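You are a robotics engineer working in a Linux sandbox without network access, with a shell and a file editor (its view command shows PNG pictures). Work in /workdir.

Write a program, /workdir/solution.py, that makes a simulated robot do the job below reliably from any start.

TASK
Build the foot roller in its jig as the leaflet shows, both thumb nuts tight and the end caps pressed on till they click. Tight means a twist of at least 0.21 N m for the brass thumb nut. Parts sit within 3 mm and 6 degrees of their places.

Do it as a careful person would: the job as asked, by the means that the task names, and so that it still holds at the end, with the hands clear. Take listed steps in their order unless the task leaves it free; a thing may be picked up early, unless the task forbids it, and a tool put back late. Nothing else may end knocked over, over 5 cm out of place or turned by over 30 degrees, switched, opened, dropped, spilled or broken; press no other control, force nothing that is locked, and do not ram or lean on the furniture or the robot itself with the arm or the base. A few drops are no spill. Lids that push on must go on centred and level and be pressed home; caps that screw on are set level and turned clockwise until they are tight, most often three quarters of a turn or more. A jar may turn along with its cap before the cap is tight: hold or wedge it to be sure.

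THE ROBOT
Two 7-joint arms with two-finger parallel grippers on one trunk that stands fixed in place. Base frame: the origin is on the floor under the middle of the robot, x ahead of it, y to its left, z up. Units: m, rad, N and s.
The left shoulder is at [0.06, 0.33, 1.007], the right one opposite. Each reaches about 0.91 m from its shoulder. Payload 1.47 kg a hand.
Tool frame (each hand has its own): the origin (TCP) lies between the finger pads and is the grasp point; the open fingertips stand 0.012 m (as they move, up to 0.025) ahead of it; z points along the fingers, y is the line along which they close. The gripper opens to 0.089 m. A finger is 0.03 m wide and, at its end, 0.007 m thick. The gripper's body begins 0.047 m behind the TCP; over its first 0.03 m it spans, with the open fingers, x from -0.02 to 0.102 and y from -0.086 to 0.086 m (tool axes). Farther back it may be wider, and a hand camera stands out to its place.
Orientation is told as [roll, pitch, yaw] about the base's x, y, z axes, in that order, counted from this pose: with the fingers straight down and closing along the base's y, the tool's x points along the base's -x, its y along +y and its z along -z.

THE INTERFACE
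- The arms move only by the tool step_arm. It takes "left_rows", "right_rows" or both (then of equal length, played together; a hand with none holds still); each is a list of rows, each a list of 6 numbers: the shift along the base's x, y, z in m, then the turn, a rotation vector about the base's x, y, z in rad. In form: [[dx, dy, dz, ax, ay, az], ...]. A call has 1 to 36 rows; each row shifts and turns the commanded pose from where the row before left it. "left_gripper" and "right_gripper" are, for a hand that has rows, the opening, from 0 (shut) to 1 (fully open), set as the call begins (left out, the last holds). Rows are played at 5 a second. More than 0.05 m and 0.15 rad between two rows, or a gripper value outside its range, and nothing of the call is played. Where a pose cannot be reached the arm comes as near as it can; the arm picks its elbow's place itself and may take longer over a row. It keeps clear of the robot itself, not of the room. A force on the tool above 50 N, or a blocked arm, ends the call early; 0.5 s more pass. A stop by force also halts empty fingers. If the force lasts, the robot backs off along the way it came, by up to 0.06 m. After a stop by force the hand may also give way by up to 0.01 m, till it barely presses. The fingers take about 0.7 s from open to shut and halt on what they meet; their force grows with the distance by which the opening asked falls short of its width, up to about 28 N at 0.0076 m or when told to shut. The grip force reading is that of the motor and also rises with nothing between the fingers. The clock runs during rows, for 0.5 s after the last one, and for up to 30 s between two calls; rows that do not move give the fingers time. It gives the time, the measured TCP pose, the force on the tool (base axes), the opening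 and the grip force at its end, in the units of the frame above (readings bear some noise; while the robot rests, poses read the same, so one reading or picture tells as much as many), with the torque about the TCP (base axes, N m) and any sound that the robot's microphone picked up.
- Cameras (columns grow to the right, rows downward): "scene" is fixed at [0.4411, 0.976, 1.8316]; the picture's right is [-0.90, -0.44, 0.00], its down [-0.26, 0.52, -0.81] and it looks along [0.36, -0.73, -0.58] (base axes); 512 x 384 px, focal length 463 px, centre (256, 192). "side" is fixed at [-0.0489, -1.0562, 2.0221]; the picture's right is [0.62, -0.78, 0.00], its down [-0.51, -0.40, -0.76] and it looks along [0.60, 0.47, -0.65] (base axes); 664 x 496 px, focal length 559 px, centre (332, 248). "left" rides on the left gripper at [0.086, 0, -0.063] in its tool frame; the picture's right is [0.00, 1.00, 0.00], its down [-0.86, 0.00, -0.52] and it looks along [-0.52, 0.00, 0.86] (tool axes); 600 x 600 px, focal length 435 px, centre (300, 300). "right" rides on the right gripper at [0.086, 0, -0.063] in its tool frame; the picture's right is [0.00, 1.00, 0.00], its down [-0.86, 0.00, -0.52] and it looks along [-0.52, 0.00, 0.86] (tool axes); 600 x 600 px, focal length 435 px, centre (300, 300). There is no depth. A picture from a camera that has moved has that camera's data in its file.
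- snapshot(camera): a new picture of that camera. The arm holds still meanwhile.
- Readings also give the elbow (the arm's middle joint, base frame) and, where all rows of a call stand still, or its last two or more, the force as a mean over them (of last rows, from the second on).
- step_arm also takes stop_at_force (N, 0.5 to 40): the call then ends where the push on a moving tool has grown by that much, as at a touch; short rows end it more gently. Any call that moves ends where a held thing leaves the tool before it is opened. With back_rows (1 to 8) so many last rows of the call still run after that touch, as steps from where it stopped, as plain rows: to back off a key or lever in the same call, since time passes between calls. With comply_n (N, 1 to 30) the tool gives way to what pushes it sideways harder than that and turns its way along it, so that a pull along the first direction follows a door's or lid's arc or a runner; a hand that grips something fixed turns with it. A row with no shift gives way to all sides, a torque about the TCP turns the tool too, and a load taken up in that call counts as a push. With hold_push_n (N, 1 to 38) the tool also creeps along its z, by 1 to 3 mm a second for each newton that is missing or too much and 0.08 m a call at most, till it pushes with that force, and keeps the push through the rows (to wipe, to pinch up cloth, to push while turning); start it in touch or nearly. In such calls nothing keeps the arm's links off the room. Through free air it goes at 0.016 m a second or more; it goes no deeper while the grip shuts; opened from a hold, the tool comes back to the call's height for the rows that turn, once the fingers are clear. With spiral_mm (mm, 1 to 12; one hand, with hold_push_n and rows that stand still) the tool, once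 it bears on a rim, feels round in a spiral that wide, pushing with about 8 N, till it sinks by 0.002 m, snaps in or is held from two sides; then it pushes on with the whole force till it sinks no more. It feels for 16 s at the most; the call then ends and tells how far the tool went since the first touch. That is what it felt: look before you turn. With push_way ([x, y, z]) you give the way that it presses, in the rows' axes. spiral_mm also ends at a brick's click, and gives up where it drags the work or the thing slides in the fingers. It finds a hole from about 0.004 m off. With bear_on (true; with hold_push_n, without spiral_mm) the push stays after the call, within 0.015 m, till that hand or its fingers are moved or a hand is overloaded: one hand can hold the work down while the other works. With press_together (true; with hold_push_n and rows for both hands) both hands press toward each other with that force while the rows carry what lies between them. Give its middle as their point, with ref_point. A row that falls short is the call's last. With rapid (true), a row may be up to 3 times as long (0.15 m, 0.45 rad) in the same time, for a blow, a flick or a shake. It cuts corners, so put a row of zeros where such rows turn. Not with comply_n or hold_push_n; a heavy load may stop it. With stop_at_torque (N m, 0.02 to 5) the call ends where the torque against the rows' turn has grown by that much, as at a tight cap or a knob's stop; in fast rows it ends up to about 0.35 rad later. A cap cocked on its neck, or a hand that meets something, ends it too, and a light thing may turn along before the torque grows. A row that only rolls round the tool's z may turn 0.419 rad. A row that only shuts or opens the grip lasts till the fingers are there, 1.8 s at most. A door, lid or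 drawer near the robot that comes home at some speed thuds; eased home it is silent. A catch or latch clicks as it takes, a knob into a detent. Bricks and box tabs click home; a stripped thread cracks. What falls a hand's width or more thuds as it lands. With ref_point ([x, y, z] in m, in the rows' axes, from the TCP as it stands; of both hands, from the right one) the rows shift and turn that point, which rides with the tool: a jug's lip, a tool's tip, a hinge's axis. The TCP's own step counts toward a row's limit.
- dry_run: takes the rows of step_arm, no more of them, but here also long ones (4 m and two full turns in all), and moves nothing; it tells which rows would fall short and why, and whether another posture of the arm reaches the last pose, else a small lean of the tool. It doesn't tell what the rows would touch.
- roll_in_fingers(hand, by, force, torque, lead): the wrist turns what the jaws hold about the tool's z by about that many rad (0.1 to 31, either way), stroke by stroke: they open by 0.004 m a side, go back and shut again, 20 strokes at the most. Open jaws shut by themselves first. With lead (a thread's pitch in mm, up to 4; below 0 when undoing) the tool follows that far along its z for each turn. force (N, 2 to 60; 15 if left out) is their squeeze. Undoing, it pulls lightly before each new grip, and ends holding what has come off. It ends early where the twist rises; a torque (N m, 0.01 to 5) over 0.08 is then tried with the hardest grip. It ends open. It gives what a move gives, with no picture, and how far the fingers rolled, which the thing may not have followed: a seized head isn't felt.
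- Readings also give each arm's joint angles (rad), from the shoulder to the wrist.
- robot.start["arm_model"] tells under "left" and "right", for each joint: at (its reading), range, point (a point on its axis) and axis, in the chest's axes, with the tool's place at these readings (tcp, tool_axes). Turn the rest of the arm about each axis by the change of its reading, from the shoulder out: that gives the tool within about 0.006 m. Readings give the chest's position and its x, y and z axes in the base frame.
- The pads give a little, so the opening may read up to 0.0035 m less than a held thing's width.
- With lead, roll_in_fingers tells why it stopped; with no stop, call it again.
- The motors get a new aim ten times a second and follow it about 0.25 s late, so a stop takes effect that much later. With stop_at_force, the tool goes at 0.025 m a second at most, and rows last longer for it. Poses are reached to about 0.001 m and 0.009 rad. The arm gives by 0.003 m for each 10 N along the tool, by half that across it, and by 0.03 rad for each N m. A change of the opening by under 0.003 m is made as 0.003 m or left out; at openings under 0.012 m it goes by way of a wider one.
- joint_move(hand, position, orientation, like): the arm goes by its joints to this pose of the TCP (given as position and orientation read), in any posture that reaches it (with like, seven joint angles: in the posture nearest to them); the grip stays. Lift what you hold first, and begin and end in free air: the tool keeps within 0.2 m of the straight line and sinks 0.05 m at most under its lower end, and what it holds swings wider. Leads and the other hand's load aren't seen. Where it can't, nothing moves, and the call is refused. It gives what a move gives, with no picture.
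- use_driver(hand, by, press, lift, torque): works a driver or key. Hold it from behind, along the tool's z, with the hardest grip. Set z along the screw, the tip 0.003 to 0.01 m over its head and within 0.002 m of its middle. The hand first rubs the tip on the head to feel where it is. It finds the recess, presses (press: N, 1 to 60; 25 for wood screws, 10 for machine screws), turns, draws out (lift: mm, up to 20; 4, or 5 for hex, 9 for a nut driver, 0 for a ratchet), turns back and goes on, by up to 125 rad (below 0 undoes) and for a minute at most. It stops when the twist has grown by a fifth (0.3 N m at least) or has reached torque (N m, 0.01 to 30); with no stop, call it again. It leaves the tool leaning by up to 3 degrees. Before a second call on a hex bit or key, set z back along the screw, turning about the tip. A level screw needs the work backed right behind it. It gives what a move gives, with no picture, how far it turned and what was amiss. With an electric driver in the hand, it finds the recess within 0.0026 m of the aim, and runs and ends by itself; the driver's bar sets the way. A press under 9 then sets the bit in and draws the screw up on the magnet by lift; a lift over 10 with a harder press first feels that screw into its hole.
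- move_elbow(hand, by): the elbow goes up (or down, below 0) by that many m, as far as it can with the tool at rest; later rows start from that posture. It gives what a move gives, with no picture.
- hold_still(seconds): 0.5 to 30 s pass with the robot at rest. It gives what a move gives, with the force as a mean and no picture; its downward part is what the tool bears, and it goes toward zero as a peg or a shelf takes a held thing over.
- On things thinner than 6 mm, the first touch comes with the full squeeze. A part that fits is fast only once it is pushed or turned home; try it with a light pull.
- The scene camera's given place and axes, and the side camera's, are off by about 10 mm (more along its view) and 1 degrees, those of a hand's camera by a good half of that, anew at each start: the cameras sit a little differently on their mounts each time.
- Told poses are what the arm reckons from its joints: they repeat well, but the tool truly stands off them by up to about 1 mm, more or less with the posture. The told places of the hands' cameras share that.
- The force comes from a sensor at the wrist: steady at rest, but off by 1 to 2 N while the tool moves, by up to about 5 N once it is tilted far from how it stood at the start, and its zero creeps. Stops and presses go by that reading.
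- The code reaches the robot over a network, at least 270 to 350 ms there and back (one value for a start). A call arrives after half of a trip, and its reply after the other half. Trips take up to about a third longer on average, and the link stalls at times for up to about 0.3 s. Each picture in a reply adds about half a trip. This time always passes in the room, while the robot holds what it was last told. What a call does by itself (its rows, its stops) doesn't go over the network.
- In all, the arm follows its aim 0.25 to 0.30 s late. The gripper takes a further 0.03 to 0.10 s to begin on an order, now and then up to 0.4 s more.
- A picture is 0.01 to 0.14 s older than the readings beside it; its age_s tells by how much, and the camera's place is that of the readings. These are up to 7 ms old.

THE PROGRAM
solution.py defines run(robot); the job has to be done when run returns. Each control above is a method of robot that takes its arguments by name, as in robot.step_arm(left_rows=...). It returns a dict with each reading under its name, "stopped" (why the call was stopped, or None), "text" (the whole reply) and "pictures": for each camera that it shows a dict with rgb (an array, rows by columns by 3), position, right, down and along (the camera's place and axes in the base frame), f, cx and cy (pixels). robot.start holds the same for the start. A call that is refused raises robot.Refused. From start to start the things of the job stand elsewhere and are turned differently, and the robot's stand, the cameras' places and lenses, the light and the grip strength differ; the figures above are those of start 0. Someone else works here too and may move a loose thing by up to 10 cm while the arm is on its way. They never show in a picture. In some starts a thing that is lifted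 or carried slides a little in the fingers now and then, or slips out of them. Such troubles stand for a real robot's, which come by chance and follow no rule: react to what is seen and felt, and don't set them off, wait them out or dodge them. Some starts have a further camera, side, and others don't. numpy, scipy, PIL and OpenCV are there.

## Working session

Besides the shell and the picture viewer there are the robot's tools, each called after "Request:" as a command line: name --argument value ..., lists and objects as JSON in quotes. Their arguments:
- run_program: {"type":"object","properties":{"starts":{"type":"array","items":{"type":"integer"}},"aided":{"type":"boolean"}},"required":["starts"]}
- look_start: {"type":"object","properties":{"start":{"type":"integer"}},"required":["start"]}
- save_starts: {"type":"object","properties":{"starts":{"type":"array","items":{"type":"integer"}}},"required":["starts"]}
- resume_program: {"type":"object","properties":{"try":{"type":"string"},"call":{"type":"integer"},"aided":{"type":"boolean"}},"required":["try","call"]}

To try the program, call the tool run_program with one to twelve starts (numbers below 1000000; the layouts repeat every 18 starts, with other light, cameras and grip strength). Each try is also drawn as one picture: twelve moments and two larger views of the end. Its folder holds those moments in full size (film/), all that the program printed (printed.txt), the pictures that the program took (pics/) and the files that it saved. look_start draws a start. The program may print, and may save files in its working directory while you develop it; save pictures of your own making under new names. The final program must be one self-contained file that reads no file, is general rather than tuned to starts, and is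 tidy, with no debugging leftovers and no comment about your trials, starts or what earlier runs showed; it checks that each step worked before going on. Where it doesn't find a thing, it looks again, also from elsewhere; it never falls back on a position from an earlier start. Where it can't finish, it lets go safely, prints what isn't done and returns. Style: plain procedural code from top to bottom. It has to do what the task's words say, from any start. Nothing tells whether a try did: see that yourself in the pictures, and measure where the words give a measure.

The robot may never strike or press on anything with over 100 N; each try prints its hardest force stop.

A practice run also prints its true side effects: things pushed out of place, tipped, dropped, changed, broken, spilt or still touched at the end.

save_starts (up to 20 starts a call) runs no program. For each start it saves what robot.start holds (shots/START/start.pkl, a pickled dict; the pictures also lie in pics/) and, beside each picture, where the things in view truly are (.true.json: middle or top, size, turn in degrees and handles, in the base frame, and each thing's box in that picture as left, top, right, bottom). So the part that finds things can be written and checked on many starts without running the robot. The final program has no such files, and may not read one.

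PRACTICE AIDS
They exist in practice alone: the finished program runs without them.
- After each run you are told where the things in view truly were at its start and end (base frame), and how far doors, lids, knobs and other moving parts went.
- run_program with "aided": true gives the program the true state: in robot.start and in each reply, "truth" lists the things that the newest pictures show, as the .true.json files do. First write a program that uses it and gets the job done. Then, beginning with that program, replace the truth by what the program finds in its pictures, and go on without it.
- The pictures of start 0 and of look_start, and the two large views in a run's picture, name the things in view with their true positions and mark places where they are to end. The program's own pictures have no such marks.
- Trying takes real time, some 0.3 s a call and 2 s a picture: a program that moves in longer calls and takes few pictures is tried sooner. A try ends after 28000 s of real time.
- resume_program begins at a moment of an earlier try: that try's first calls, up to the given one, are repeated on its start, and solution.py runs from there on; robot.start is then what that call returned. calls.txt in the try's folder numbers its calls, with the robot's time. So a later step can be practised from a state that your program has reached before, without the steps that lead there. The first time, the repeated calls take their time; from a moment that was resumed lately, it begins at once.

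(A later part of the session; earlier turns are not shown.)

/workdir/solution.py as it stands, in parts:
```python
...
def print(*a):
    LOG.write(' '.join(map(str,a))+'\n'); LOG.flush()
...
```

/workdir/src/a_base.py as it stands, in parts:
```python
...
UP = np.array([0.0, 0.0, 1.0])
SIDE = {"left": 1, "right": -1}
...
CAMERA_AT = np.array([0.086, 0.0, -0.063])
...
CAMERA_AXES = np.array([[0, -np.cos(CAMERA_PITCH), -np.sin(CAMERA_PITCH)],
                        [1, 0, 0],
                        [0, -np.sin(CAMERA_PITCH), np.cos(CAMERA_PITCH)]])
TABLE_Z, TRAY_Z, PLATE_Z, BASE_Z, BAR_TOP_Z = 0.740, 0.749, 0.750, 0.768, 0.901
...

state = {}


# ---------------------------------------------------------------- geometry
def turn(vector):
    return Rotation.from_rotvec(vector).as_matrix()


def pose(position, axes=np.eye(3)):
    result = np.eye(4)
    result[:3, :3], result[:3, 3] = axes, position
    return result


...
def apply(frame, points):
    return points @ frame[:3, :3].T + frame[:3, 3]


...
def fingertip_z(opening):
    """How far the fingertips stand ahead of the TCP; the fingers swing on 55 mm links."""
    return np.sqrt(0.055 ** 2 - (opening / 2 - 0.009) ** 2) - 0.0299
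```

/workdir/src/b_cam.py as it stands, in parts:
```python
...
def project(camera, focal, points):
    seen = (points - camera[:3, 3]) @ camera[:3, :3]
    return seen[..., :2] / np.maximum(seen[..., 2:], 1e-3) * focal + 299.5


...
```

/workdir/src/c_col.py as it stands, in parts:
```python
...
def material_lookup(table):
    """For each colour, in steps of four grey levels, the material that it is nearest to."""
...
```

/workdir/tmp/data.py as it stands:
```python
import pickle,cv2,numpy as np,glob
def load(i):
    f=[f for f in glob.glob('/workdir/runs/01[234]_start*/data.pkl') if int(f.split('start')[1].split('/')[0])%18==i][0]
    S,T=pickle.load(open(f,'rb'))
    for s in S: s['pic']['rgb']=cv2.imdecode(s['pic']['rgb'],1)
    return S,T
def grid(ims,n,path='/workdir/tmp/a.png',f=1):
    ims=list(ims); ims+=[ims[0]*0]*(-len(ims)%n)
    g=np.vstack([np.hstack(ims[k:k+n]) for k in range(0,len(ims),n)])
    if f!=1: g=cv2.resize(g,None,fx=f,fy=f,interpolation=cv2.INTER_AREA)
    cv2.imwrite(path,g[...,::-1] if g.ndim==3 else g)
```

View /workdir/tmp/a.png

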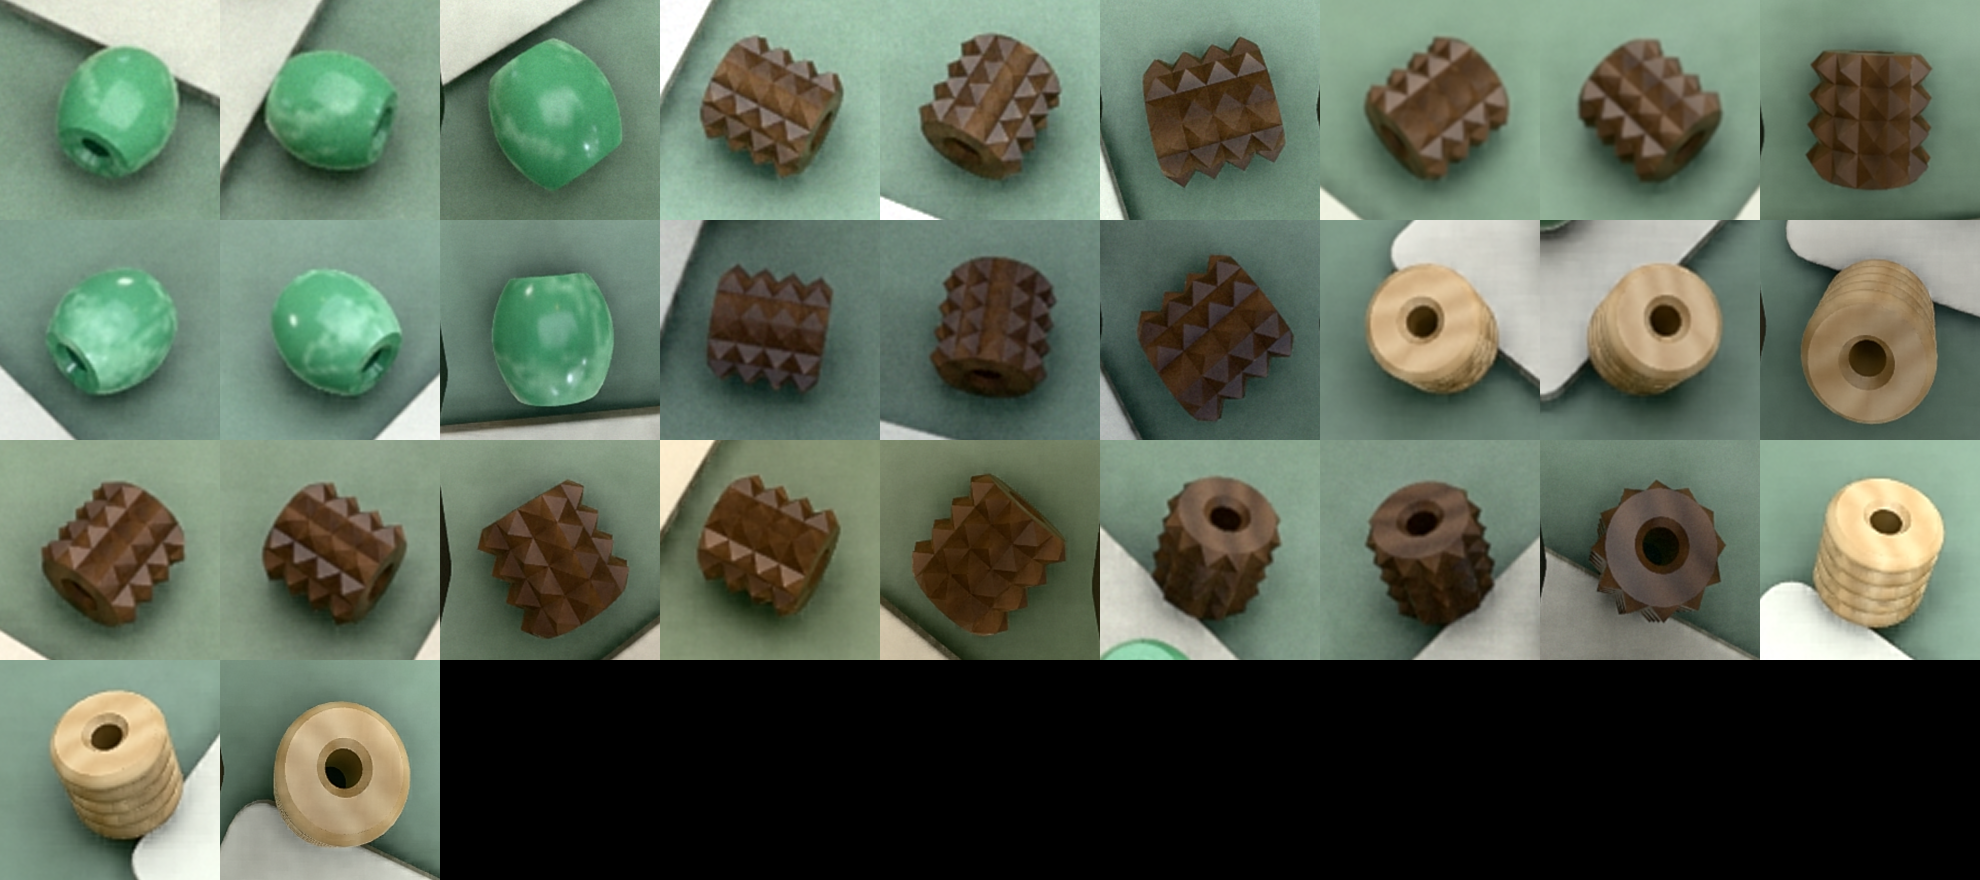

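```bash
cd /workdir && cat > src/d_see.py <<'EOF'


def hand_boxes(opening):
    """One half (y >= 0) of the hand as boxes in the tool frame: low corners, high corners."""
    pad, tip = opening / 2, fingertip_z(opening)
    boxes = np.array([[(-0.0150, pad, tip - 0.038), (0.0160, pad + 0.007, tip)],
                      [(-0.0085, pad, tip - 0.040), (0.0085, pad + 0.014, tip - 0.018)],
                      [(-0.0130, pad - 0.006, -0.047), (0.0130, pad + 0.034, tip - 0.036)],
                      [(-0.0200, 0, -0.080), (0.0400, 0.080, -0.047)],
                      [(0, 0, -0.120), (0.1100, 0.050, -0.047)],
                      [(-0.0450, 0, -0.300), (0.0450, 0.050, -0.075)]])
    return boxes[:, 0], boxes[:, 1]


def corners(low, high):
    """The eight corners of each box."""
    return np.where(np.indices((2, 2, 2)).reshape(3, -1).T, high[:, None], low[:, None])


def make_view(hand, picture, opening):
    """A picture with its true camera pose and each pixel's material (-1 where a finger hides it)."""
    mount, lookup = state[hand]["mount"], state[hand]["lookup"]
    told = pose(picture["position"], np.c_[picture["right"], picture["down"], picture["along"]])
    smooth = cv2.GaussianBlur(picture["rgb"], (0, 0), 0.8)
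    material = lookup[tuple(np.moveaxis(smooth // 4, 2, 0))].astype(np.int8)
    for box in corners(*hand_boxes(opening))[:3]:
        for side in (1, -1):
            pixels = project(mount, picture["f"], box * [1, side, 1])
            cv2.fillConvexPoly(material, cv2.convexHull(np.round(pixels).astype(np.int32)), -1)
    return {"camera": told @ np.linalg.inv(pose(CAMERA_AT, CAMERA_AXES)) @ mount, "focal": picture["f"],
            "material": material, "light": np.log(smooth.mean(2) + 20)}


def made_of(material, *names):
    return np.isin(material, [MATERIALS.index(name) for name in names]).astype(np.uint8)


def disc(radius):
    return cv2.getStructuringElement(cv2.MORPH_ELLIPSE, (2 * radius + 1, 2 * radius + 1))


# ---------------------------------------------------------------- finding things on the table

def plan_view(view, z):
    """The view's materials laid out on a level plane, a millimetre to a cell (-1 where unseen)."""
    camera, focal = view["camera"], view["focal"]
    cell_to_ray = np.c_[[0, 0.001, 0], [0.001, 0, 0], np.r_[MAP_CORNER, z] - camera[:3, 3]]
    lens = np.array([[focal, 0, 299.5], [0, focal, 299.5], [0, 0, 1]])
    return cv2.warpPerspective(view["material"].astype(np.int16), lens @ camera[:3, :3].T @ cell_to_ray,
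                               MAP_SHAPE[::-1], flags=cv2.INTER_NEAREST | cv2.WARP_INVERSE_MAP, borderValue=-1)


def patches(mask, least=1):
    """The places (x, y) of the cells of each connected patch of a map."""
    count, labels, boxes, _ = cv2.connectedComponentsWithStats(mask.astype(np.uint8))
    return [MAP_CORNER + 0.001 * (np.argwhere(labels[top:top + rows, left:left + columns] == k) + [top, left])
            for k, (left, top, columns, rows, area) in enumerate(boxes) if k and area >= least]


def cell(places):
    """Index of the map cells at these places."""
    index = np.round((np.asarray(places)[..., :2] - MAP_CORNER) * 1000).astype(int)
    return tuple(np.moveaxis(np.clip(index, 0, np.array(MAP_SHAPE) - 1), -1, 0))


def middle_and_extent(places):
    """A patch's middle, length, width and the heading of its length."""
    middle, (length, width), degrees = cv2.minAreaRect(places.astype(np.float32))
    return np.array(middle), max(length, width), min(length, width), np.radians(degrees + 90 * (width > length))


def find_jig(view):
    """Rough pose of the wooden base on the dark plate, or None."""
    plan = plan_view(view, BASE_Z)
    wood = cv2.morphologyEx(made_of(plan, "ribbed"), cv2.MORPH_OPEN, disc(2))
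    for places in patches(cv2.morphologyEx(wood, cv2.MORPH_CLOSE, disc(6)), 6000):
        middle, length, width, heading = middle_and_extent(places)
        jig = pose(np.r_[middle, 0], turn(UP * (heading % np.pi)))
        border = [[x, y, 0] for x in np.linspace(-0.1, 0.1, 21) for y in (-0.042, 0.042)]
        if 0.19 < length < 0.26 and width < 0.08 and made_of(plan, "black")[cell(apply(jig, border))].mean() > 0.4:
            return jig
    return None


def extend_map(view):
    """Notes what the view shows of the table's extent and of the leaflet that stands behind the jig."""
    plan = plan_view(view, TABLE_Z)
    green = patches(cv2.erode(made_of(plan, "table"), disc(5)), 8000)
    if green:
        cells = np.vstack([np.argwhere(state["table"])] + [np.stack(cell(places), 1) for places in green])
        cv2.fillConvexPoly(state["table"], cv2.convexHull(cells[:, ::-1].astype(np.int32)), 1)
    white = cv2.morphologyEx(made_of(plan, "white"), cv2.MORPH_OPEN, disc(1))
    for places in patches(white, 300):
        if places[:, 0].max() > state["jig"][0, 3] + 0.17 and state["table"][cell(places)].any():
            cv2.fillConvexPoly(state["leaflet"], cv2.convexHull(np.stack(cell(places)[::-1], 1).astype(np.int32)), 1)


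def find_parts(view):
    """Loose parts in a view as (kind, rough pose), and a map of where it would have shown any."""
    plan = plan_view(view, 0.763)
    wanted = state["table"] & ~cv2.dilate(state["leaflet"], disc(5))
    plate = apply(state["jig"], np.array([[1, 1, 0], [1, -1, 0], [-1, -1, 0], [-1, 1, 0]]) * [0.135, 0.056, 0])
    cv2.fillConvexPoly(wanted, np.stack(cell(plate)[::-1], 1).astype(np.int32), 0)
    margin = cv2.distanceTransform((plan >= 0).astype(np.uint8), cv2.DIST_L2, 5) / 1000
    found = []
    for kind, materials in MADE_OF.items():
        radius = SIZE[kind][0]
        mask = cv2.morphologyEx(made_of(plan, *materials), cv2.MORPH_OPEN, disc(1))
        mask = cv2.morphologyEx(mask, cv2.MORPH_CLOSE, disc(2))
        for hole in patches(1 - mask):
            mask[cell(hole)] = len(hole) < 300
        depth = cv2.distanceTransform(mask, cv2.DIST_L2, 5) / 1000
        for core in patches(depth > 0.62 * radius, 12):
            middle, length, _, heading = middle_and_extent(core)
            at = cell(middle)
            fits = 0.16 < length < 0.22 if kind == "bar" else length < 2.2 * radius
            if (fits and 0.8 < depth[cell(core)].max() / radius < DEEPEST[kind] and wanted[at]
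                    and margin[at] > 1.15 * radius
                    and all(np.linalg.norm(middle - other[:2, 3]) > 0.02 for _, other in found)):
                found.append((kind, pose(np.r_[middle, TRAY_Z + SIZE[kind][1]], turn(UP * heading))))
    return found, margin
EOF
python - <<'EOF'
s=open('/workdir/src/a_base.py').read()
s=s.replace('''
state = {}
''','''
# Half the width and half the height of each part, and the materials that it may look like.
SIZE = {"bar": (0.025, 0.008), "ribbed": (0.02, 0.019), "studded": (0.02, 0.019), "jade": (0.02, 0.019),
        "nut": (0.014, 0.0095), "cap": (0.009, 0.008)}
MADE_OF = {"bar": ["ribbed"], "ribbed": ["ribbed"], "studded": ["studded"], "jade": ["jade"],
           "nut": ["brass", "ribbed"], "cap": ["black"]}
DEEPEST = {"bar": 1.3, "ribbed": 1.3, "studded": 1.3, "jade": 1.3, "nut": 1.25, "cap": 1.4}
MAP_CORNER, MAP_SHAPE = np.array([0.25, -0.9]), (850, 1700)

state = {}
''')
open('/workdir/src/a_base.py','w').write(s)
EOF
cat > tmp/dev.py <<'EOF'
import sys,time,glob; sys.path.insert(0,'/workdir/tmp')
from data import *
exec(''.join(open(f).read() for f in sorted(glob.glob('/workdir/src/[a-e]_*.py'))))
np.set_printoptions(precision=3,suppress=True,linewidth=200)
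cal=pickle.load(open('/workdir/tmp/cal.pkl','rb'))
def kind_of(n): return next((k for k in SIZE if k in n),None) if 'board' not in n else None
def setup(i):
    S,T=load(i)
    for h in SIDE: state[h]=dict(mount=cal[i,h][0],lookup=material_lookup(cal[i,h][1]))
    state['table']=np.zeros(MAP_SHAPE,np.uint8); state['leaflet']=np.zeros(MAP_SHAPE,np.uint8)
    for s in S: s['view']=make_view(s['hand'],s['pic'],s['width'])
    return S,T
EOF
cat > tmp/t_det.py <<'EOF'
from dev import *
from collections import Counter
for i in range(18):
    S,T=setup(i)
    J=[find_jig(s['view']) for s in S[:3]]
    print(i,[None if j is None else (j[:2,3].round(3).tolist(),round(float(np.arctan2(j[1,0],j[0,0])),2)) for j in J])
    state['jig']=J[0]
    for s in S:
        if s['tag'] in('first','survey'): extend_map(s['view'])
    allf=[]
    for k,s in enumerate(S):
        if s['tag']=='leaflet' or s['tag'][0] in('oblique',): continue
        t0=time.time(); F,margin=find_parts(s['view']); dt=time.time()-t0
        TT=[t for t in s['truth'] if kind_of(t['name'])]
        for kind,P in F:
            d=[np.linalg.norm(P[:2,3]-t['centre'][:2]) for t in TT+T if kind_of(t['name'])==kind]
            if (not d or min(d)>.007) and kind!='cap': print('   false',k,s['tag'],kind,P[:2,3],min(d+[9]))
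            if s['tag'] in('first','survey') and all(np.linalg.norm(P[:2,3]-Q[:2,3])>.015 or q!=kind for q,Q in allf): allf.append((kind,P))
        if sum(q=='cap' for q,_ in F)>2: print('   caps',k,[P[:2,3] for q,P in F if q=='cap'])
        for t in TT:
            kind=kind_of(t['name'])
            if margin[cell(t['centre'])]>(.03 if kind!='bar' else .12) and not any(q==kind and np.linalg.norm(P[:2,3]-t['centre'][:2])<.007 for q,P in F): print('   miss',k,s['tag'],t['name'],t['centre'])
    c=Counter(q for q,_ in allf)
    if c!=dict(bar=1,ribbed=4,studded=6,jade=2,nut=2,cap=2): print('   COUNT',c)
print(dt)
EOF
cd tmp && time python t_det.py
```

```text
0 [([0.732, -0.203], 1.59), ([0.732, -0.198], 1.57), ([0.73, -0.198], 1.57)]
   false 0 first studded [0.739 0.15 ] 0.009310007905336305
   false 0 first jade [0.629 0.137] 0.007566367114470557
   false 0 first jade [0.77  0.074] 0.008139497661739612
   miss 0 first studded roller [0.734, 0.142, 0.768]
   miss 0 first jade roller [0.628, 0.129, 0.768]
   miss 0 first jade roller [0.764, 0.068, 0.768]
   false 2 jig nut [ 0.684 -0.014] 0.3925874826659763
   miss 5 survey black end cap [0.587, -0.522, 0.757]
   false 6 survey nut [0.706 0.192] 0.5996453061083998
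   false 7 survey ribbed [ 0.682 -0.018] 0.008325898732420655
   miss 7 survey ribbed roller [0.682, -0.01, 0.768]
   false 13 ('low', 'black end cap', (0.587, -0.522, 0.757)) studded [ 0.683 -0.618] 0.007836476649513572
   miss 13 ('low', 'black end cap', (0.587, -0.522, 0.757)) studded roller [0.678, -0.612, 0.768]
   COUNT Counter({'studded': 6, 'ribbed': 4, 'nut': 3, 'jade': 2, 'bar': 1, 'cap': 1})
1 [([0.735, -0.202], 1.57), ([0.733, -0.197], 1.57), ([0.734, -0.199], 1.57)]
   false 0 first ribbed [0.734 0.003] 0.0074582726197762565
   false 0 first studded [0.656 0.075] 0.007211115081706844
   false 0 first studded [0.733 0.148] 0.009370976557765986
   false 0 first jade [0.655 0.147] 0.008276425810131398
   miss 0 first studded roller [0.728, 0.14, 0.768]
   miss 0 first jade roller [0.652, 0.14, 0.768]
   miss 0 first studded roller [0.652, 0.069, 0.768]
   miss 0 first ribbed roller [0.728, -0.002, 0.768]
   miss 5 survey black end cap [0.611, -0.523, 0.757]
   false 7 survey ribbed [ 0.651 -0.01 ] 0.008015610380709635
   miss 7 survey ribbed roller [0.652, -0.002, 0.768]
   miss 8 ('high', 'studded roller', (0.678, -0.541, 0.768)) black end cap [0.611, -0.523, 0.757]
   false 9 ('low', 'studded roller', (0.678, -0.541, 0.768)) bar [ 0.761 -0.513] 0.0085146692422569
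   miss 10 ('high', 'brass thumb nut', (0.608, -0.399, 0.758)) black end cap [0.611, -0.523, 0.757]
   false 13 ('low', 'black end cap', (0.611, -0.523, 0.757)) bar [ 0.76  -0.516] 0.011510859462256046
   false 13 ('low', 'black end cap', (0.611, -0.523, 0.757)) studded [ 0.661 -0.617] 0.007175389720267288
   miss 13 ('low', 'black end cap', (0.611, -0.523, 0.757)) studded roller [0.657, -0.611, 0.768]
   miss 14 ('high', 'side bar', (0.76, -0.505, 0.757)) black end cap [0.611, -0.523, 0.757]
   COUNT Counter({'studded': 6, 'ribbed': 4, 'jade': 2, 'nut': 2, 'bar': 1})
2 [([0.585, -0.097], 1.58), ([0.582, -0.096], 1.57), ([0.582, -0.098], 1.57)]
   false 0 first jade [0.6  0.16] 0.010511939793337942
   miss 0 first jade roller [0.595, 0.15, 0.768]
   false 5 survey studded [ 0.532 -0.293] 0.007106296099590635
   miss 5 survey studded roller [0.528, -0.299, 0.768]
   false 6 survey nut [0.505 0.295] 0.5963549499303572
   false 6 survey nut [0.581 0.295] 0.606601197290419
   COUNT Counter({'studded': 6, 'nut': 4, 'ribbed': 4, 'jade': 2, 'cap': 2, 'bar': 1})
3 [([0.684, -0.149], 1.57), ([0.683, -0.148], 1.57), ([0.682, -0.151], 1.56)]
   false 0 first ribbed [0.697 0.053] 0.007902490193269657
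   false 0 first studded [0.679 0.124] 0.008139424376469188
   miss 0 first studded roller [0.673, 0.119, 0.768]
   miss 0 first ribbed roller [0.691, 0.048, 0.768]
   false 1 jig nut [0.696 0.042] 0.414419726055871
   false 7 survey ribbed [0.599 0.05 ] 0.007158910648214375
   miss 7 survey ribbed roller [0.6, 0.057, 0.768]
   false 10 ('high', 'brass thumb nut', (0.558, -0.42, 0.758)) studded [ 0.632 -0.568] 0.007316214193003576
   miss 10 ('high', 'brass thumb nut', (0.558, -0.42, 0.758)) studded roller [0.628, -0.562, 0.768]
   false 11 ('low', 'brass thumb nut', (0.558, -0.42, 0.758)) studded [ 0.632 -0.497] 0.007632160654909941
   miss 11 ('low', 'brass thumb nut', (0.558, -0.42, 0.758)) studded roller [0.628, -0.491, 0.768]
   false 13 ('low', 'black end cap', (0.558, -0.491, 0.757)) studded [ 0.635 -0.493] 0.007158902705262163
   false 13 ('low', 'black end cap', (0.558, -0.491, 0.757)) studded [ 0.633 -0.414] 0.007810248943905019
   miss 13 ('low', 'black end cap', (0.558, -0.491, 0.757)) studded roller [0.628, -0.491, 0.768]
   miss 13 ('low', 'black end cap', (0.558, -0.491, 0.757)) studded roller [0.628, -0.42, 0.768]
   false 18 ('low', 'jade roller', (0.531, 0.194, 0.759)) ribbed [0.672 0.202] 0.007377993727545857
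   miss 18 ('low', 'jade roller', (0.531, 0.194, 0.759)) studded roller [0.673, 0.119, 0.768]
   miss 18 ('low', 'jade roller', (0.531, 0.194, 0.759)) ribbed roller [0.6, 0.057, 0.768]
   miss 18 ('low', 'jade roller', (0.531, 0.194, 0.759)) ribbed roller [0.665, 0.203, 0.768]
   false 19 ('high', 'ribbed roller', (0.592, 0.27, 0.768)) nut [0.693 0.054] 0.4252288561049835
4 [([0.585, -0.198], 1.57), ([0.582, -0.197], 1.57), ([0.582, -0.199], 1.57)]
   false 0 first studded [0.6   0.163] 0.007535522067653406
   miss 0 first studded roller [0.598, 0.156, 0.768]
   false 13 ('low', 'black end cap', (0.458, -0.541, 0.757)) studded [ 0.533 -0.463] 0.008253710765380217
   miss 13 ('low', 'black end cap', (0.458, -0.541, 0.757)) studded roller [0.528, -0.47, 0.768]
5 [([0.729, -0.001], 1.57), ([0.73, 0.0], 1.57), ([0.73, -0.0], 1.58)]
   false 2 jig nut [0.726 0.185] 0.40204634395552447
   false 6 survey nut [0.664 0.4  ] 0.6015656428477446
   false 11 ('low', 'brass thumb nut', (0.608, -0.27, 0.758)) studded [ 0.681 -0.357] 0.007227001551928356
   miss 11 ('low', 'brass thumb nut', (0.608, -0.27, 0.758)) studded roller [0.678, -0.351, 0.768]
   false 13 ('low', 'black end cap', (0.608, -0.341, 0.757)) studded [ 0.662 -0.452] 0.007810183629170295
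   miss 13 ('low', 'black end cap', (0.608, -0.341, 0.757)) studded roller [0.66, -0.444, 0.768]
   false 18 ('low', 'studded roller', (0.786, 0.285, 0.763)) nut [0.747 0.363] 0.5783290738099618
   false 19 ('high', 'ribbed roller', (0.662, 0.411, 0.768)) nut [0.726 0.2  ] 0.4166350034024586
   COUNT Counter({'studded': 6, 'ribbed': 4, 'nut': 3, 'cap': 2, 'jade': 2, 'bar': 1})
6 [([0.682, 0.009], 1.57), ([0.68, 0.003], 1.57), ([0.681, 0.0], 1.57)]
   false 1 jig ribbed [ 0.704 -0.197] 0.39746514823588547
   false 1 jig nut [0.705 0.19 ] 0.41607440431737186
   miss 5 survey black end cap [0.558, -0.341, 0.757]
   false 7 survey ribbed [0.599 0.189] 0.007003220780804613
   false 7 survey ribbed [0.706 0.193] 0.008273445439201433
   miss 7 survey ribbed roller [0.599, 0.196, 0.768]
   miss 7 survey ribbed roller [0.702, 0.2, 0.768]
   false 11 ('low', 'brass thumb nut', (0.558, -0.199, 0.758)) studded [ 0.636 -0.201] 0.007648545074506742
   miss 12 ('high', 'black end cap', (0.558, -0.341, 0.757)) black end cap [0.558, -0.341, 0.757]
   miss 13 ('low', 'black end cap', (0.558, -0.341, 0.757)) studded roller [0.681, -0.434, 0.768]
   false 15 ('high', 'ribbed roller', (0.588, 0.353, 0.768)) ribbed [0.705 0.193] 0.007594516228899208
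   miss 15 ('high', 'ribbed roller', (0.588, 0.353, 0.768)) ribbed roller [0.702, 0.2, 0.768]
   false 18 ('low', 'studded roller', (0.599, 0.267, 0.768)) ribbed [0.708 0.195] 0.007702366458762895
   miss 18 ('low', 'studded roller', (0.599, 0.267, 0.768)) ribbed roller [0.702, 0.2, 0.768]
   false 19 ('high', 'jade roller', (0.676, 0.398, 0.768)) ribbed [0.704 0.19 ] 0.010198040616949287
   miss 19 ('high', 'jade roller', (0.676, 0.398, 0.768)) ribbed roller [0.702, 0.2, 0.768]
   COUNT Counter({'studded': 6, 'ribbed': 4, 'nut': 2, 'jade': 2, 'bar': 1})
7 [([0.632, -0.101], 1.57), ([0.632, -0.096], 1.57), ([0.63, -0.097], 1.56)]
   miss 4 survey side bar [0.66, -0.405, 0.757]
   miss 5 survey side bar [0.66, -0.405, 0.757]
   miss 5 survey black end cap [0.508, -0.441, 0.757]
   false 6 survey nut [0.554 0.292] 0.5932859284753812
   false 6 survey nut [0.629 0.292] 0.6033599573148625
   miss 8 ('high', 'studded roller', (0.578, -0.37, 0.768)) black end cap [0.508, -0.441, 0.757]
   miss 12 ('high', 'black end cap', (0.508, -0.441, 0.757)) black end cap [0.508, -0.441, 0.757]
   false 15 ('high', 'jade roller', (0.728, 0.168, 0.759)) nut [0.627 0.09 ] 0.40629035438528743
   COUNT Counter({'studded': 6, 'ribbed': 4, 'nut': 4, 'jade': 2})
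8 [([0.731, -0.101], 1.57), ([0.73, -0.098], 1.57), ([0.731, -0.1], 1.57)]
   false 7 survey ribbed [0.746 0.078] 0.0073925358405648916
   miss 7 survey ribbed roller [0.743, 0.085, 0.768]
   false 15 ('low', 'brass thumb nut', (0.608, -0.299, 0.758)) studded [ 0.684 -0.376] 0.008139433673475216
   miss 15 ('low', 'brass thumb nut', (0.608, -0.299, 0.758)) studded roller [0.678, -0.37, 0.768]
   false 23 ('high', 'ribbed roller', (0.652, 0.307, 0.768)) ribbed [0.745 0.077] 0.00835010613373077
   miss 23 ('high', 'ribbed roller', (0.652, 0.307, 0.768)) ribbed roller [0.743, 0.085, 0.768]
   false 26 ('low', 'studded roller', (0.647, 0.165, 0.768)) ribbed [0.749 0.081] 0.0071063868111170495
   miss 26 ('low', 'studded roller', (0.647, 0.165, 0.768)) ribbed roller [0.743, 0.085, 0.768]
   false 27 ('high', 'jade roller', (0.65, 0.236, 0.768)) ribbed [0.745 0.078] 0.007644034138434099
   miss 27 ('high', 'jade roller', (0.65, 0.236, 0.768)) ribbed roller [0.743, 0.085, 0.768]
9 [([0.684, -0.198], 1.57), ([0.682, -0.199], 1.57), ([0.682, -0.199], 1.57)]
   false 0 first ribbed [ 0.712 -0.008] 0.007402778928189054
   false 0 first jade [0.605 0.149] 0.009013837849532143
   false 0 first jade [0.683 0.075] 0.00820058780494272
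   miss 0 first jade roller [0.602, 0.14, 0.768]
   miss 0 first jade roller [0.678, 0.069, 0.768]
   miss 0 first ribbed roller [0.706, -0.013, 0.768]
   miss 4 survey black end cap [0.558, -0.541, 0.757]
   false 10 ('high', 'brass thumb nut', (0.558, -0.399, 0.758)) studded [ 0.615 -0.636] 0.008276383032077034
   miss 10 ('high', 'brass thumb nut', (0.558, -0.399, 0.758)) studded roller [0.612, -0.629, 0.768]
   false 11 ('low', 'brass thumb nut', (0.558, -0.399, 0.758)) studded [ 0.633 -0.477] 0.007905727731268497
   miss 11 ('low', 'brass thumb nut', (0.558, -0.399, 0.758)) studded roller [0.628, -0.47, 0.768]
   false 12 ('high', 'black end cap', (0.558, -0.541, 0.757)) studded [ 0.632 -0.393] 0.007211080068319069
   miss 12 ('high', 'black end cap', (0.558, -0.541, 0.757)) studded roller [0.628, -0.399, 0.768]
   false 13 ('low', 'black end cap', (0.558, -0.541, 0.757)) studded [ 0.633 -0.464] 0.008199124064093895
   miss 13 ('low', 'black end cap', (0.558, -0.541, 0.757)) studded roller [0.628, -0.47, 0.768]
   false 16 ('low', 'ribbed roller', (0.743, 0.081, 0.759)) ribbed [ 0.71  -0.007] 0.007059964441681224
   false 17 ('high', 'studded roller', (0.682, 0.209, 0.768)) nut [0.583 0.203] 0.6021841678047919
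10 [([0.685, 0.001], 1.57), ([0.683, 0.001], 1.57), ([0.682, -0.0], 1.57)]
   false 13 ('low', 'black end cap', (0.558, -0.341, 0.757)) studded [ 0.634 -0.266] 0.007280070603208068
   miss 13 ('low', 'black end cap', (0.558, -0.341, 0.757)) studded roller [0.628, -0.199, 0.768]
   miss 13 ('low', 'black end cap', (0.558, -0.341, 0.757)) studded roller [0.628, -0.27, 0.768]
11 [([0.678, -0.205], 1.57), ([0.679, -0.198], 1.56), ([0.679, -0.201], 1.58)]
   false 1 jig ribbed [ 0.696 -0.017] 0.007772549746020097
   false 2 jig ribbed [ 0.695 -0.017] 0.008308231619953648
   false 7 survey ribbed [ 0.698 -0.017] 0.0075663871461300785
   miss 7 survey ribbed roller [0.697, -0.009, 0.768]
   false 11 ('low', 'brass thumb nut', (0.558, -0.47, 0.758)) studded [ 0.647 -0.56 ] 0.007508950814921243
   miss 11 ('low', 'brass thumb nut', (0.558, -0.47, 0.758)) studded roller [0.642, -0.554, 0.768]
   false 19 ('high', 'ribbed roller', (0.602, 0.211, 0.768)) ribbed [ 0.698 -0.019] 0.009706976373673208
   miss 19 ('high', 'ribbed roller', (0.602, 0.211, 0.768)) ribbed roller [0.697, -0.009, 0.768]
   false 20 ('low', 'ribbed roller', (0.602, 0.211, 0.768)) studded [0.681 0.133] 0.0072601464856221175
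   miss 20 ('low', 'ribbed roller', (0.602, 0.211, 0.768)) studded roller [0.678, 0.14, 0.768]
   false 23 ('high', 'jade roller', (0.602, 0.14, 0.768)) ribbed [ 0.601 -0.009] 0.007003559430166894
   false 23 ('high', 'jade roller', (0.602, 0.14, 0.768)) ribbed [ 0.698 -0.016] 0.007380308395747748
   miss 23 ('high', 'jade roller', (0.602, 0.14, 0.768)) ribbed roller [0.602, -0.002, 0.768]
   miss 23 ('high', 'jade roller', (0.602, 0.14, 0.768)) ribbed roller [0.697, -0.009, 0.768]
12 [([0.682, -0.049], 1.57), ([0.682, -0.048], 1.57), ([0.684, -0.049], 1.58)]
   false 0 first ribbed [0.593 0.145] 0.008624504948396316
   false 0 first ribbed [0.671 0.144] 0.008746411364267567
   miss 0 first ribbed roller [0.591, 0.137, 0.768]
   miss 0 first ribbed roller [0.667, 0.136, 0.768]
   miss 6 survey jade roller [0.655, 0.211, 0.768]
   false 11 ('low', 'brass thumb nut', (0.558, -0.32, 0.758)) studded [ 0.633 -0.397] 0.007500043296886959
   miss 11 ('low', 'brass thumb nut', (0.558, -0.32, 0.758)) studded roller [0.628, -0.391, 0.768]
   false 12 ('high', 'black end cap', (0.558, -0.391, 0.757)) studded [ 0.631 -0.242] 0.007368527485202283
   miss 12 ('high', 'black end cap', (0.558, -0.391, 0.757)) studded roller [0.628, -0.249, 0.768]
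   false 13 ('low', 'black end cap', (0.558, -0.391, 0.757)) studded [ 0.634 -0.315] 0.00798313107179571
   miss 13 ('low', 'black end cap', (0.558, -0.391, 0.757)) studded roller [0.628, -0.32, 0.768]
   COUNT Counter({'studded': 6, 'ribbed': 4, 'nut': 2, 'jade': 2, 'bar': 1, 'cap': 1})
13 [([0.682, -0.05], 1.57), ([0.681, -0.048], 1.57), ([0.68, -0.051], 1.57)]
   false 0 first ribbed [0.683 0.142] 0.007289998712750806
   miss 0 first ribbed roller [0.679, 0.136, 0.768]
   false 7 survey ribbed [0.601 0.134] 0.00761576571767815
   miss 7 survey ribbed roller [0.604, 0.141, 0.768]
   COUNT Counter({'studded': 6, 'ribbed': 4, 'nut': 2, 'jade': 2, 'bar': 1, 'cap': 1})
14 [([0.583, -0.1], 1.57), ([0.581, -0.099], 1.57), ([0.581, -0.101], 1.57)]
   false 15 ('low', 'brass thumb nut', (0.458, -0.37, 0.758)) ribbed [ 0.623 -0.384] 0.48355849206021545
   false 19 ('high', 'ribbed roller', (0.459, 0.303, 0.764)) jade [0.62  0.161] 0.008131705392987418
   miss 19 ('high', 'ribbed roller', (0.459, 0.303, 0.764)) jade roller [0.614, 0.167, 0.768]
   miss 22 ('low', 'ribbed roller', (0.459, 0.303, 0.764)) ribbed roller [0.62, 0.322, 0.768]
   false 28 ('low', 'jade roller', (0.532, 0.281, 0.768)) jade [0.619 0.157] 0.010511949098104715
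   miss 28 ('low', 'jade roller', (0.532, 0.281, 0.768)) jade roller [0.614, 0.167, 0.768]
15 [([0.732, -0.05], 1.57), ([0.731, -0.046], 1.57), ([0.731, -0.05], 1.57)]
   miss 0 first black end cap [0.608, -0.391, 0.757]
   false 1 jig ribbed [ 0.755 -0.25 ] 0.3991340758248509
   false 2 jig ribbed [ 0.755 -0.25 ] 0.398885705375996
   miss 5 survey black end cap [0.608, -0.391, 0.757]
   miss 6 survey jade roller [0.715, 0.209, 0.768]
   false 9 ('low', 'studded roller', (0.678, -0.391, 0.768)) bar [ 0.777 -0.342] 0.011422442651937115
   false 11 ('low', 'brass thumb nut', (0.608, -0.32, 0.758)) studded [ 0.68  -0.242] 0.00752169131496534
   miss 11 ('low', 'brass thumb nut', (0.608, -0.32, 0.758)) studded roller [0.678, -0.249, 0.768]
   miss 12 ('high', 'black end cap', (0.608, -0.391, 0.757)) black end cap [0.608, -0.391, 0.757]
   false 13 ('low', 'black end cap', (0.608, -0.391, 0.757)) studded [ 0.682 -0.468] 0.00702570855625586
   miss 13 ('low', 'black end cap', (0.608, -0.391, 0.757)) studded roller [0.678, -0.462, 0.768]
   COUNT Counter({'studded': 6, 'ribbed': 4, 'nut': 2, 'jade': 2, 'bar': 1})
16 [([0.629, -0.148], 1.57), ([0.629, -0.147], 1.58), ([0.63, -0.15], 1.58)]
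   false 1 jig nut [0.629 0.039] 0.4067223273088237
   false 15 ('high', 'studded roller', (0.706, 0.173, 0.759)) nut [0.632 0.257] 0.6180447962908164
   false 24 ('low', 'jade roller', (0.552, 0.19, 0.768)) jade [0.632 0.113] 0.007392590870720744
   miss 24 ('low', 'jade roller', (0.552, 0.19, 0.768)) jade roller [0.628, 0.119, 0.768]
17 [([0.684, -0.045], 1.58), ([0.682, -0.045], 1.57), ([0.681, -0.047], 1.57)]
   false 0 first ribbed [0.601 0.151] 0.007983166964612614
   false 0 first ribbed [0.679 0.152] 0.008297542179360197
   false 0 first studded [ 0.63  -0.256] 0.00743300396612076
   miss 0 first ribbed roller [0.599, 0.143, 0.768]
   miss 0 first studded roller [0.628, -0.249, 0.768]
   miss 0 first ribbed roller [0.675, 0.145, 0.768]
   miss 0 first black end cap [0.558, -0.391, 0.757]
   false 1 jig nut [0.679 0.138] 0.4054212269681266
   miss 5 survey black end cap [0.558, -0.391, 0.757]
   false 6 survey ribbed [0.581 0.339] 0.009174696594926408
   false 7 survey ribbed [0.597 0.134] 0.008631347103866966
   miss 7 survey ribbed roller [0.599, 0.143, 0.768]
   miss 13 ('high', 'brass thumb nut', (0.558, -0.32, 0.758)) black end cap [0.558, -0.391, 0.757]
   miss 15 ('high', 'black end cap', (0.558, -0.391, 0.757)) black end cap [0.558, -0.391, 0.757]
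   false 16 ('low', 'black end cap', (0.558, -0.391, 0.757)) studded [ 0.631 -0.313] 0.007951055616569945
   miss 16 ('low', 'black end cap', (0.558, -0.391, 0.757)) studded roller [0.628, -0.32, 0.768]
   miss 17 ('high', 'side bar', (0.71, -0.355, 0.757)) studded roller [0.628, -0.32, 0.768]
   COUNT Counter({'studded': 6, 'ribbed': 5, 'nut': 2, 'jade': 2, 'bar': 1})
0.25077271461486816
real	1m53.881s
user	1m57.226s
sys	0m9.045s
```

```bash
cd /workdir && python - <<'EOF'
s=open('/workdir/src/d_see.py').read()
s=s[:s.index('def find_parts')]+'''def find_parts(view):
    """Loose parts in a view as (kind, rough pose), and a map of how far each place is from the unseen."""
    wanted = state["table"] & ~cv2.dilate(state["leaflet"], disc(5))
    plate = apply(state["jig"], np.array([[1, 1, 0], [1, -1, 0], [-1, -1, 0], [-1, 1, 0]]) * [0.135, 0.056, 0])
    cv2.fillConvexPoly(wanted, np.stack(cell(plate)[::-1], 1).astype(np.int32), 0)
    found = []
    for kind, (radius, half_height) in SIZE.items():
        plan = plan_view(view, TRAY_Z + 1.15 * half_height)
        mask = cv2.morphologyEx(made_of(plan, *MADE_OF[kind]), cv2.MORPH_OPEN, disc(1))
        mask = cv2.morphologyEx(mask, cv2.MORPH_CLOSE, disc(3))
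        for hole in patches(1 - mask, most=300):
            mask[cell(hole)] = 1
        depth = cv2.distanceTransform(mask | (plan < 0), cv2.DIST_L2, 5) / 1000
        for core in patches(depth > 0.62 * radius, 8, 9000):
            middle, length, _, heading = middle_and_extent(core)
            fits = 0.16 < length < 0.22 if kind == "bar" else length < 2.2 * radius
            if (fits and 0.75 < depth[cell(core)].max() / radius < DEEPEST[kind] and wanted[cell(middle)]
                    and mask[cell(core)].all()
                    and all(np.linalg.norm(middle - other[:2, 3]) > 0.02 for _, other in found)):
                found.append((kind, pose(np.r_[middle, TRAY_Z + half_height], turn(UP * heading))))
    return found, cv2.distanceTransform((plan >= 0).astype(np.uint8), cv2.DIST_L2, 5) / 1000
'''
s=s.replace("def patches(mask, least=1):","def patches(mask, least=1, most=np.inf):").replace("if k and area >= least]","if k and least <= area <= most]")
open('/workdir/src/d_see.py','w').write(s)
EOF
cat > tmp/t_det.py <<'EOF'
from dev import *
from collections import Counter
from multiprocessing import Pool
COL=np.array([(90,130,90),(255,255,255),(0,0,0),(240,190,120),(130,50,20),(0,255,0),(255,0,255),(0,0,255)],np.uint8)
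def crop(s,c,txt):
    v=s['view']; u=project(v['camera'],435,np.array(c)); r=.045*435/np.linalg.norm(v['camera'][:3,3]-c)
    A=np.array([[r/60,0,u[0]-r],[0,r/60,u[1]-r]])
    im=np.hstack([cv2.warpAffine(x,A,(120,120),flags=cv2.WARP_INVERSE_MAP) for x in(s['pic']['rgb'],COL[v['material']])])
    cv2.putText(im,txt,(2,12),0,.45,(255,0,0),1); return im
def one(i):
    S,T=setup(i); ims=[]
    state['jig']=find_jig(S[0]['view'])
    for s in S:
        if s['tag'] in('first','survey'): extend_map(s['view'])
    allf=[]
    for k,s in enumerate(S):
        if s['tag']=='leaflet' or s['tag'][0] in('oblique','low'): continue
        F,margin=find_parts(s['view'])
        TT=[t for t in s['truth'] if kind_of(t['name'])]
        for kind,P in F:
            d=[np.linalg.norm(P[:2,3]-t['centre'][:2]) for t in TT+T if kind_of(t['name'])==kind]
            if (not d or min(d)>.008) and kind!='cap': ims.append(crop(s,P[:3,3],f'F {i} {k} {kind} {min(d+[9])*1000:.0f}'))
            if s['tag'] in('first','survey') and all(np.linalg.norm(P[:2,3]-Q[:2,3])>.015 or q!=kind for q,Q in allf): allf.append((kind,P))
        if sum(q=='cap' for q,_ in F)>2: ims+=[crop(s,P[:3,3],f'cap {i} {k}') for q,P in F if q=='cap']
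        for t in TT:
            kind=kind_of(t['name'])
            if margin[cell(t['centre'])]>(SIZE[kind][0]+.017 if kind!='bar' else .12) and not any(q==kind and np.linalg.norm(P[:2,3]-t['centre'][:2])<.012 for q,P in F): ims.append(crop(s,t['centre'],f'M {i} {k} {kind}'))
    c=Counter(q for q,_ in allf)
    if c!=dict(bar=1,ribbed=4,studded=6,jade=2,nut=2,cap=2): print(i,'COUNT',dict(c))
    return ims
cv2.setNumThreads(1)
ims=sum(Pool(2).map(one,range(18)),[]); print(len(ims)); grid(ims[:56],7)
EOF
cd tmp && time OMP_NUM_THREADS=1 python t_det.py
```

```text
37
real	0m34.727s
user	1m7.202s
sys	0m1.228s
```

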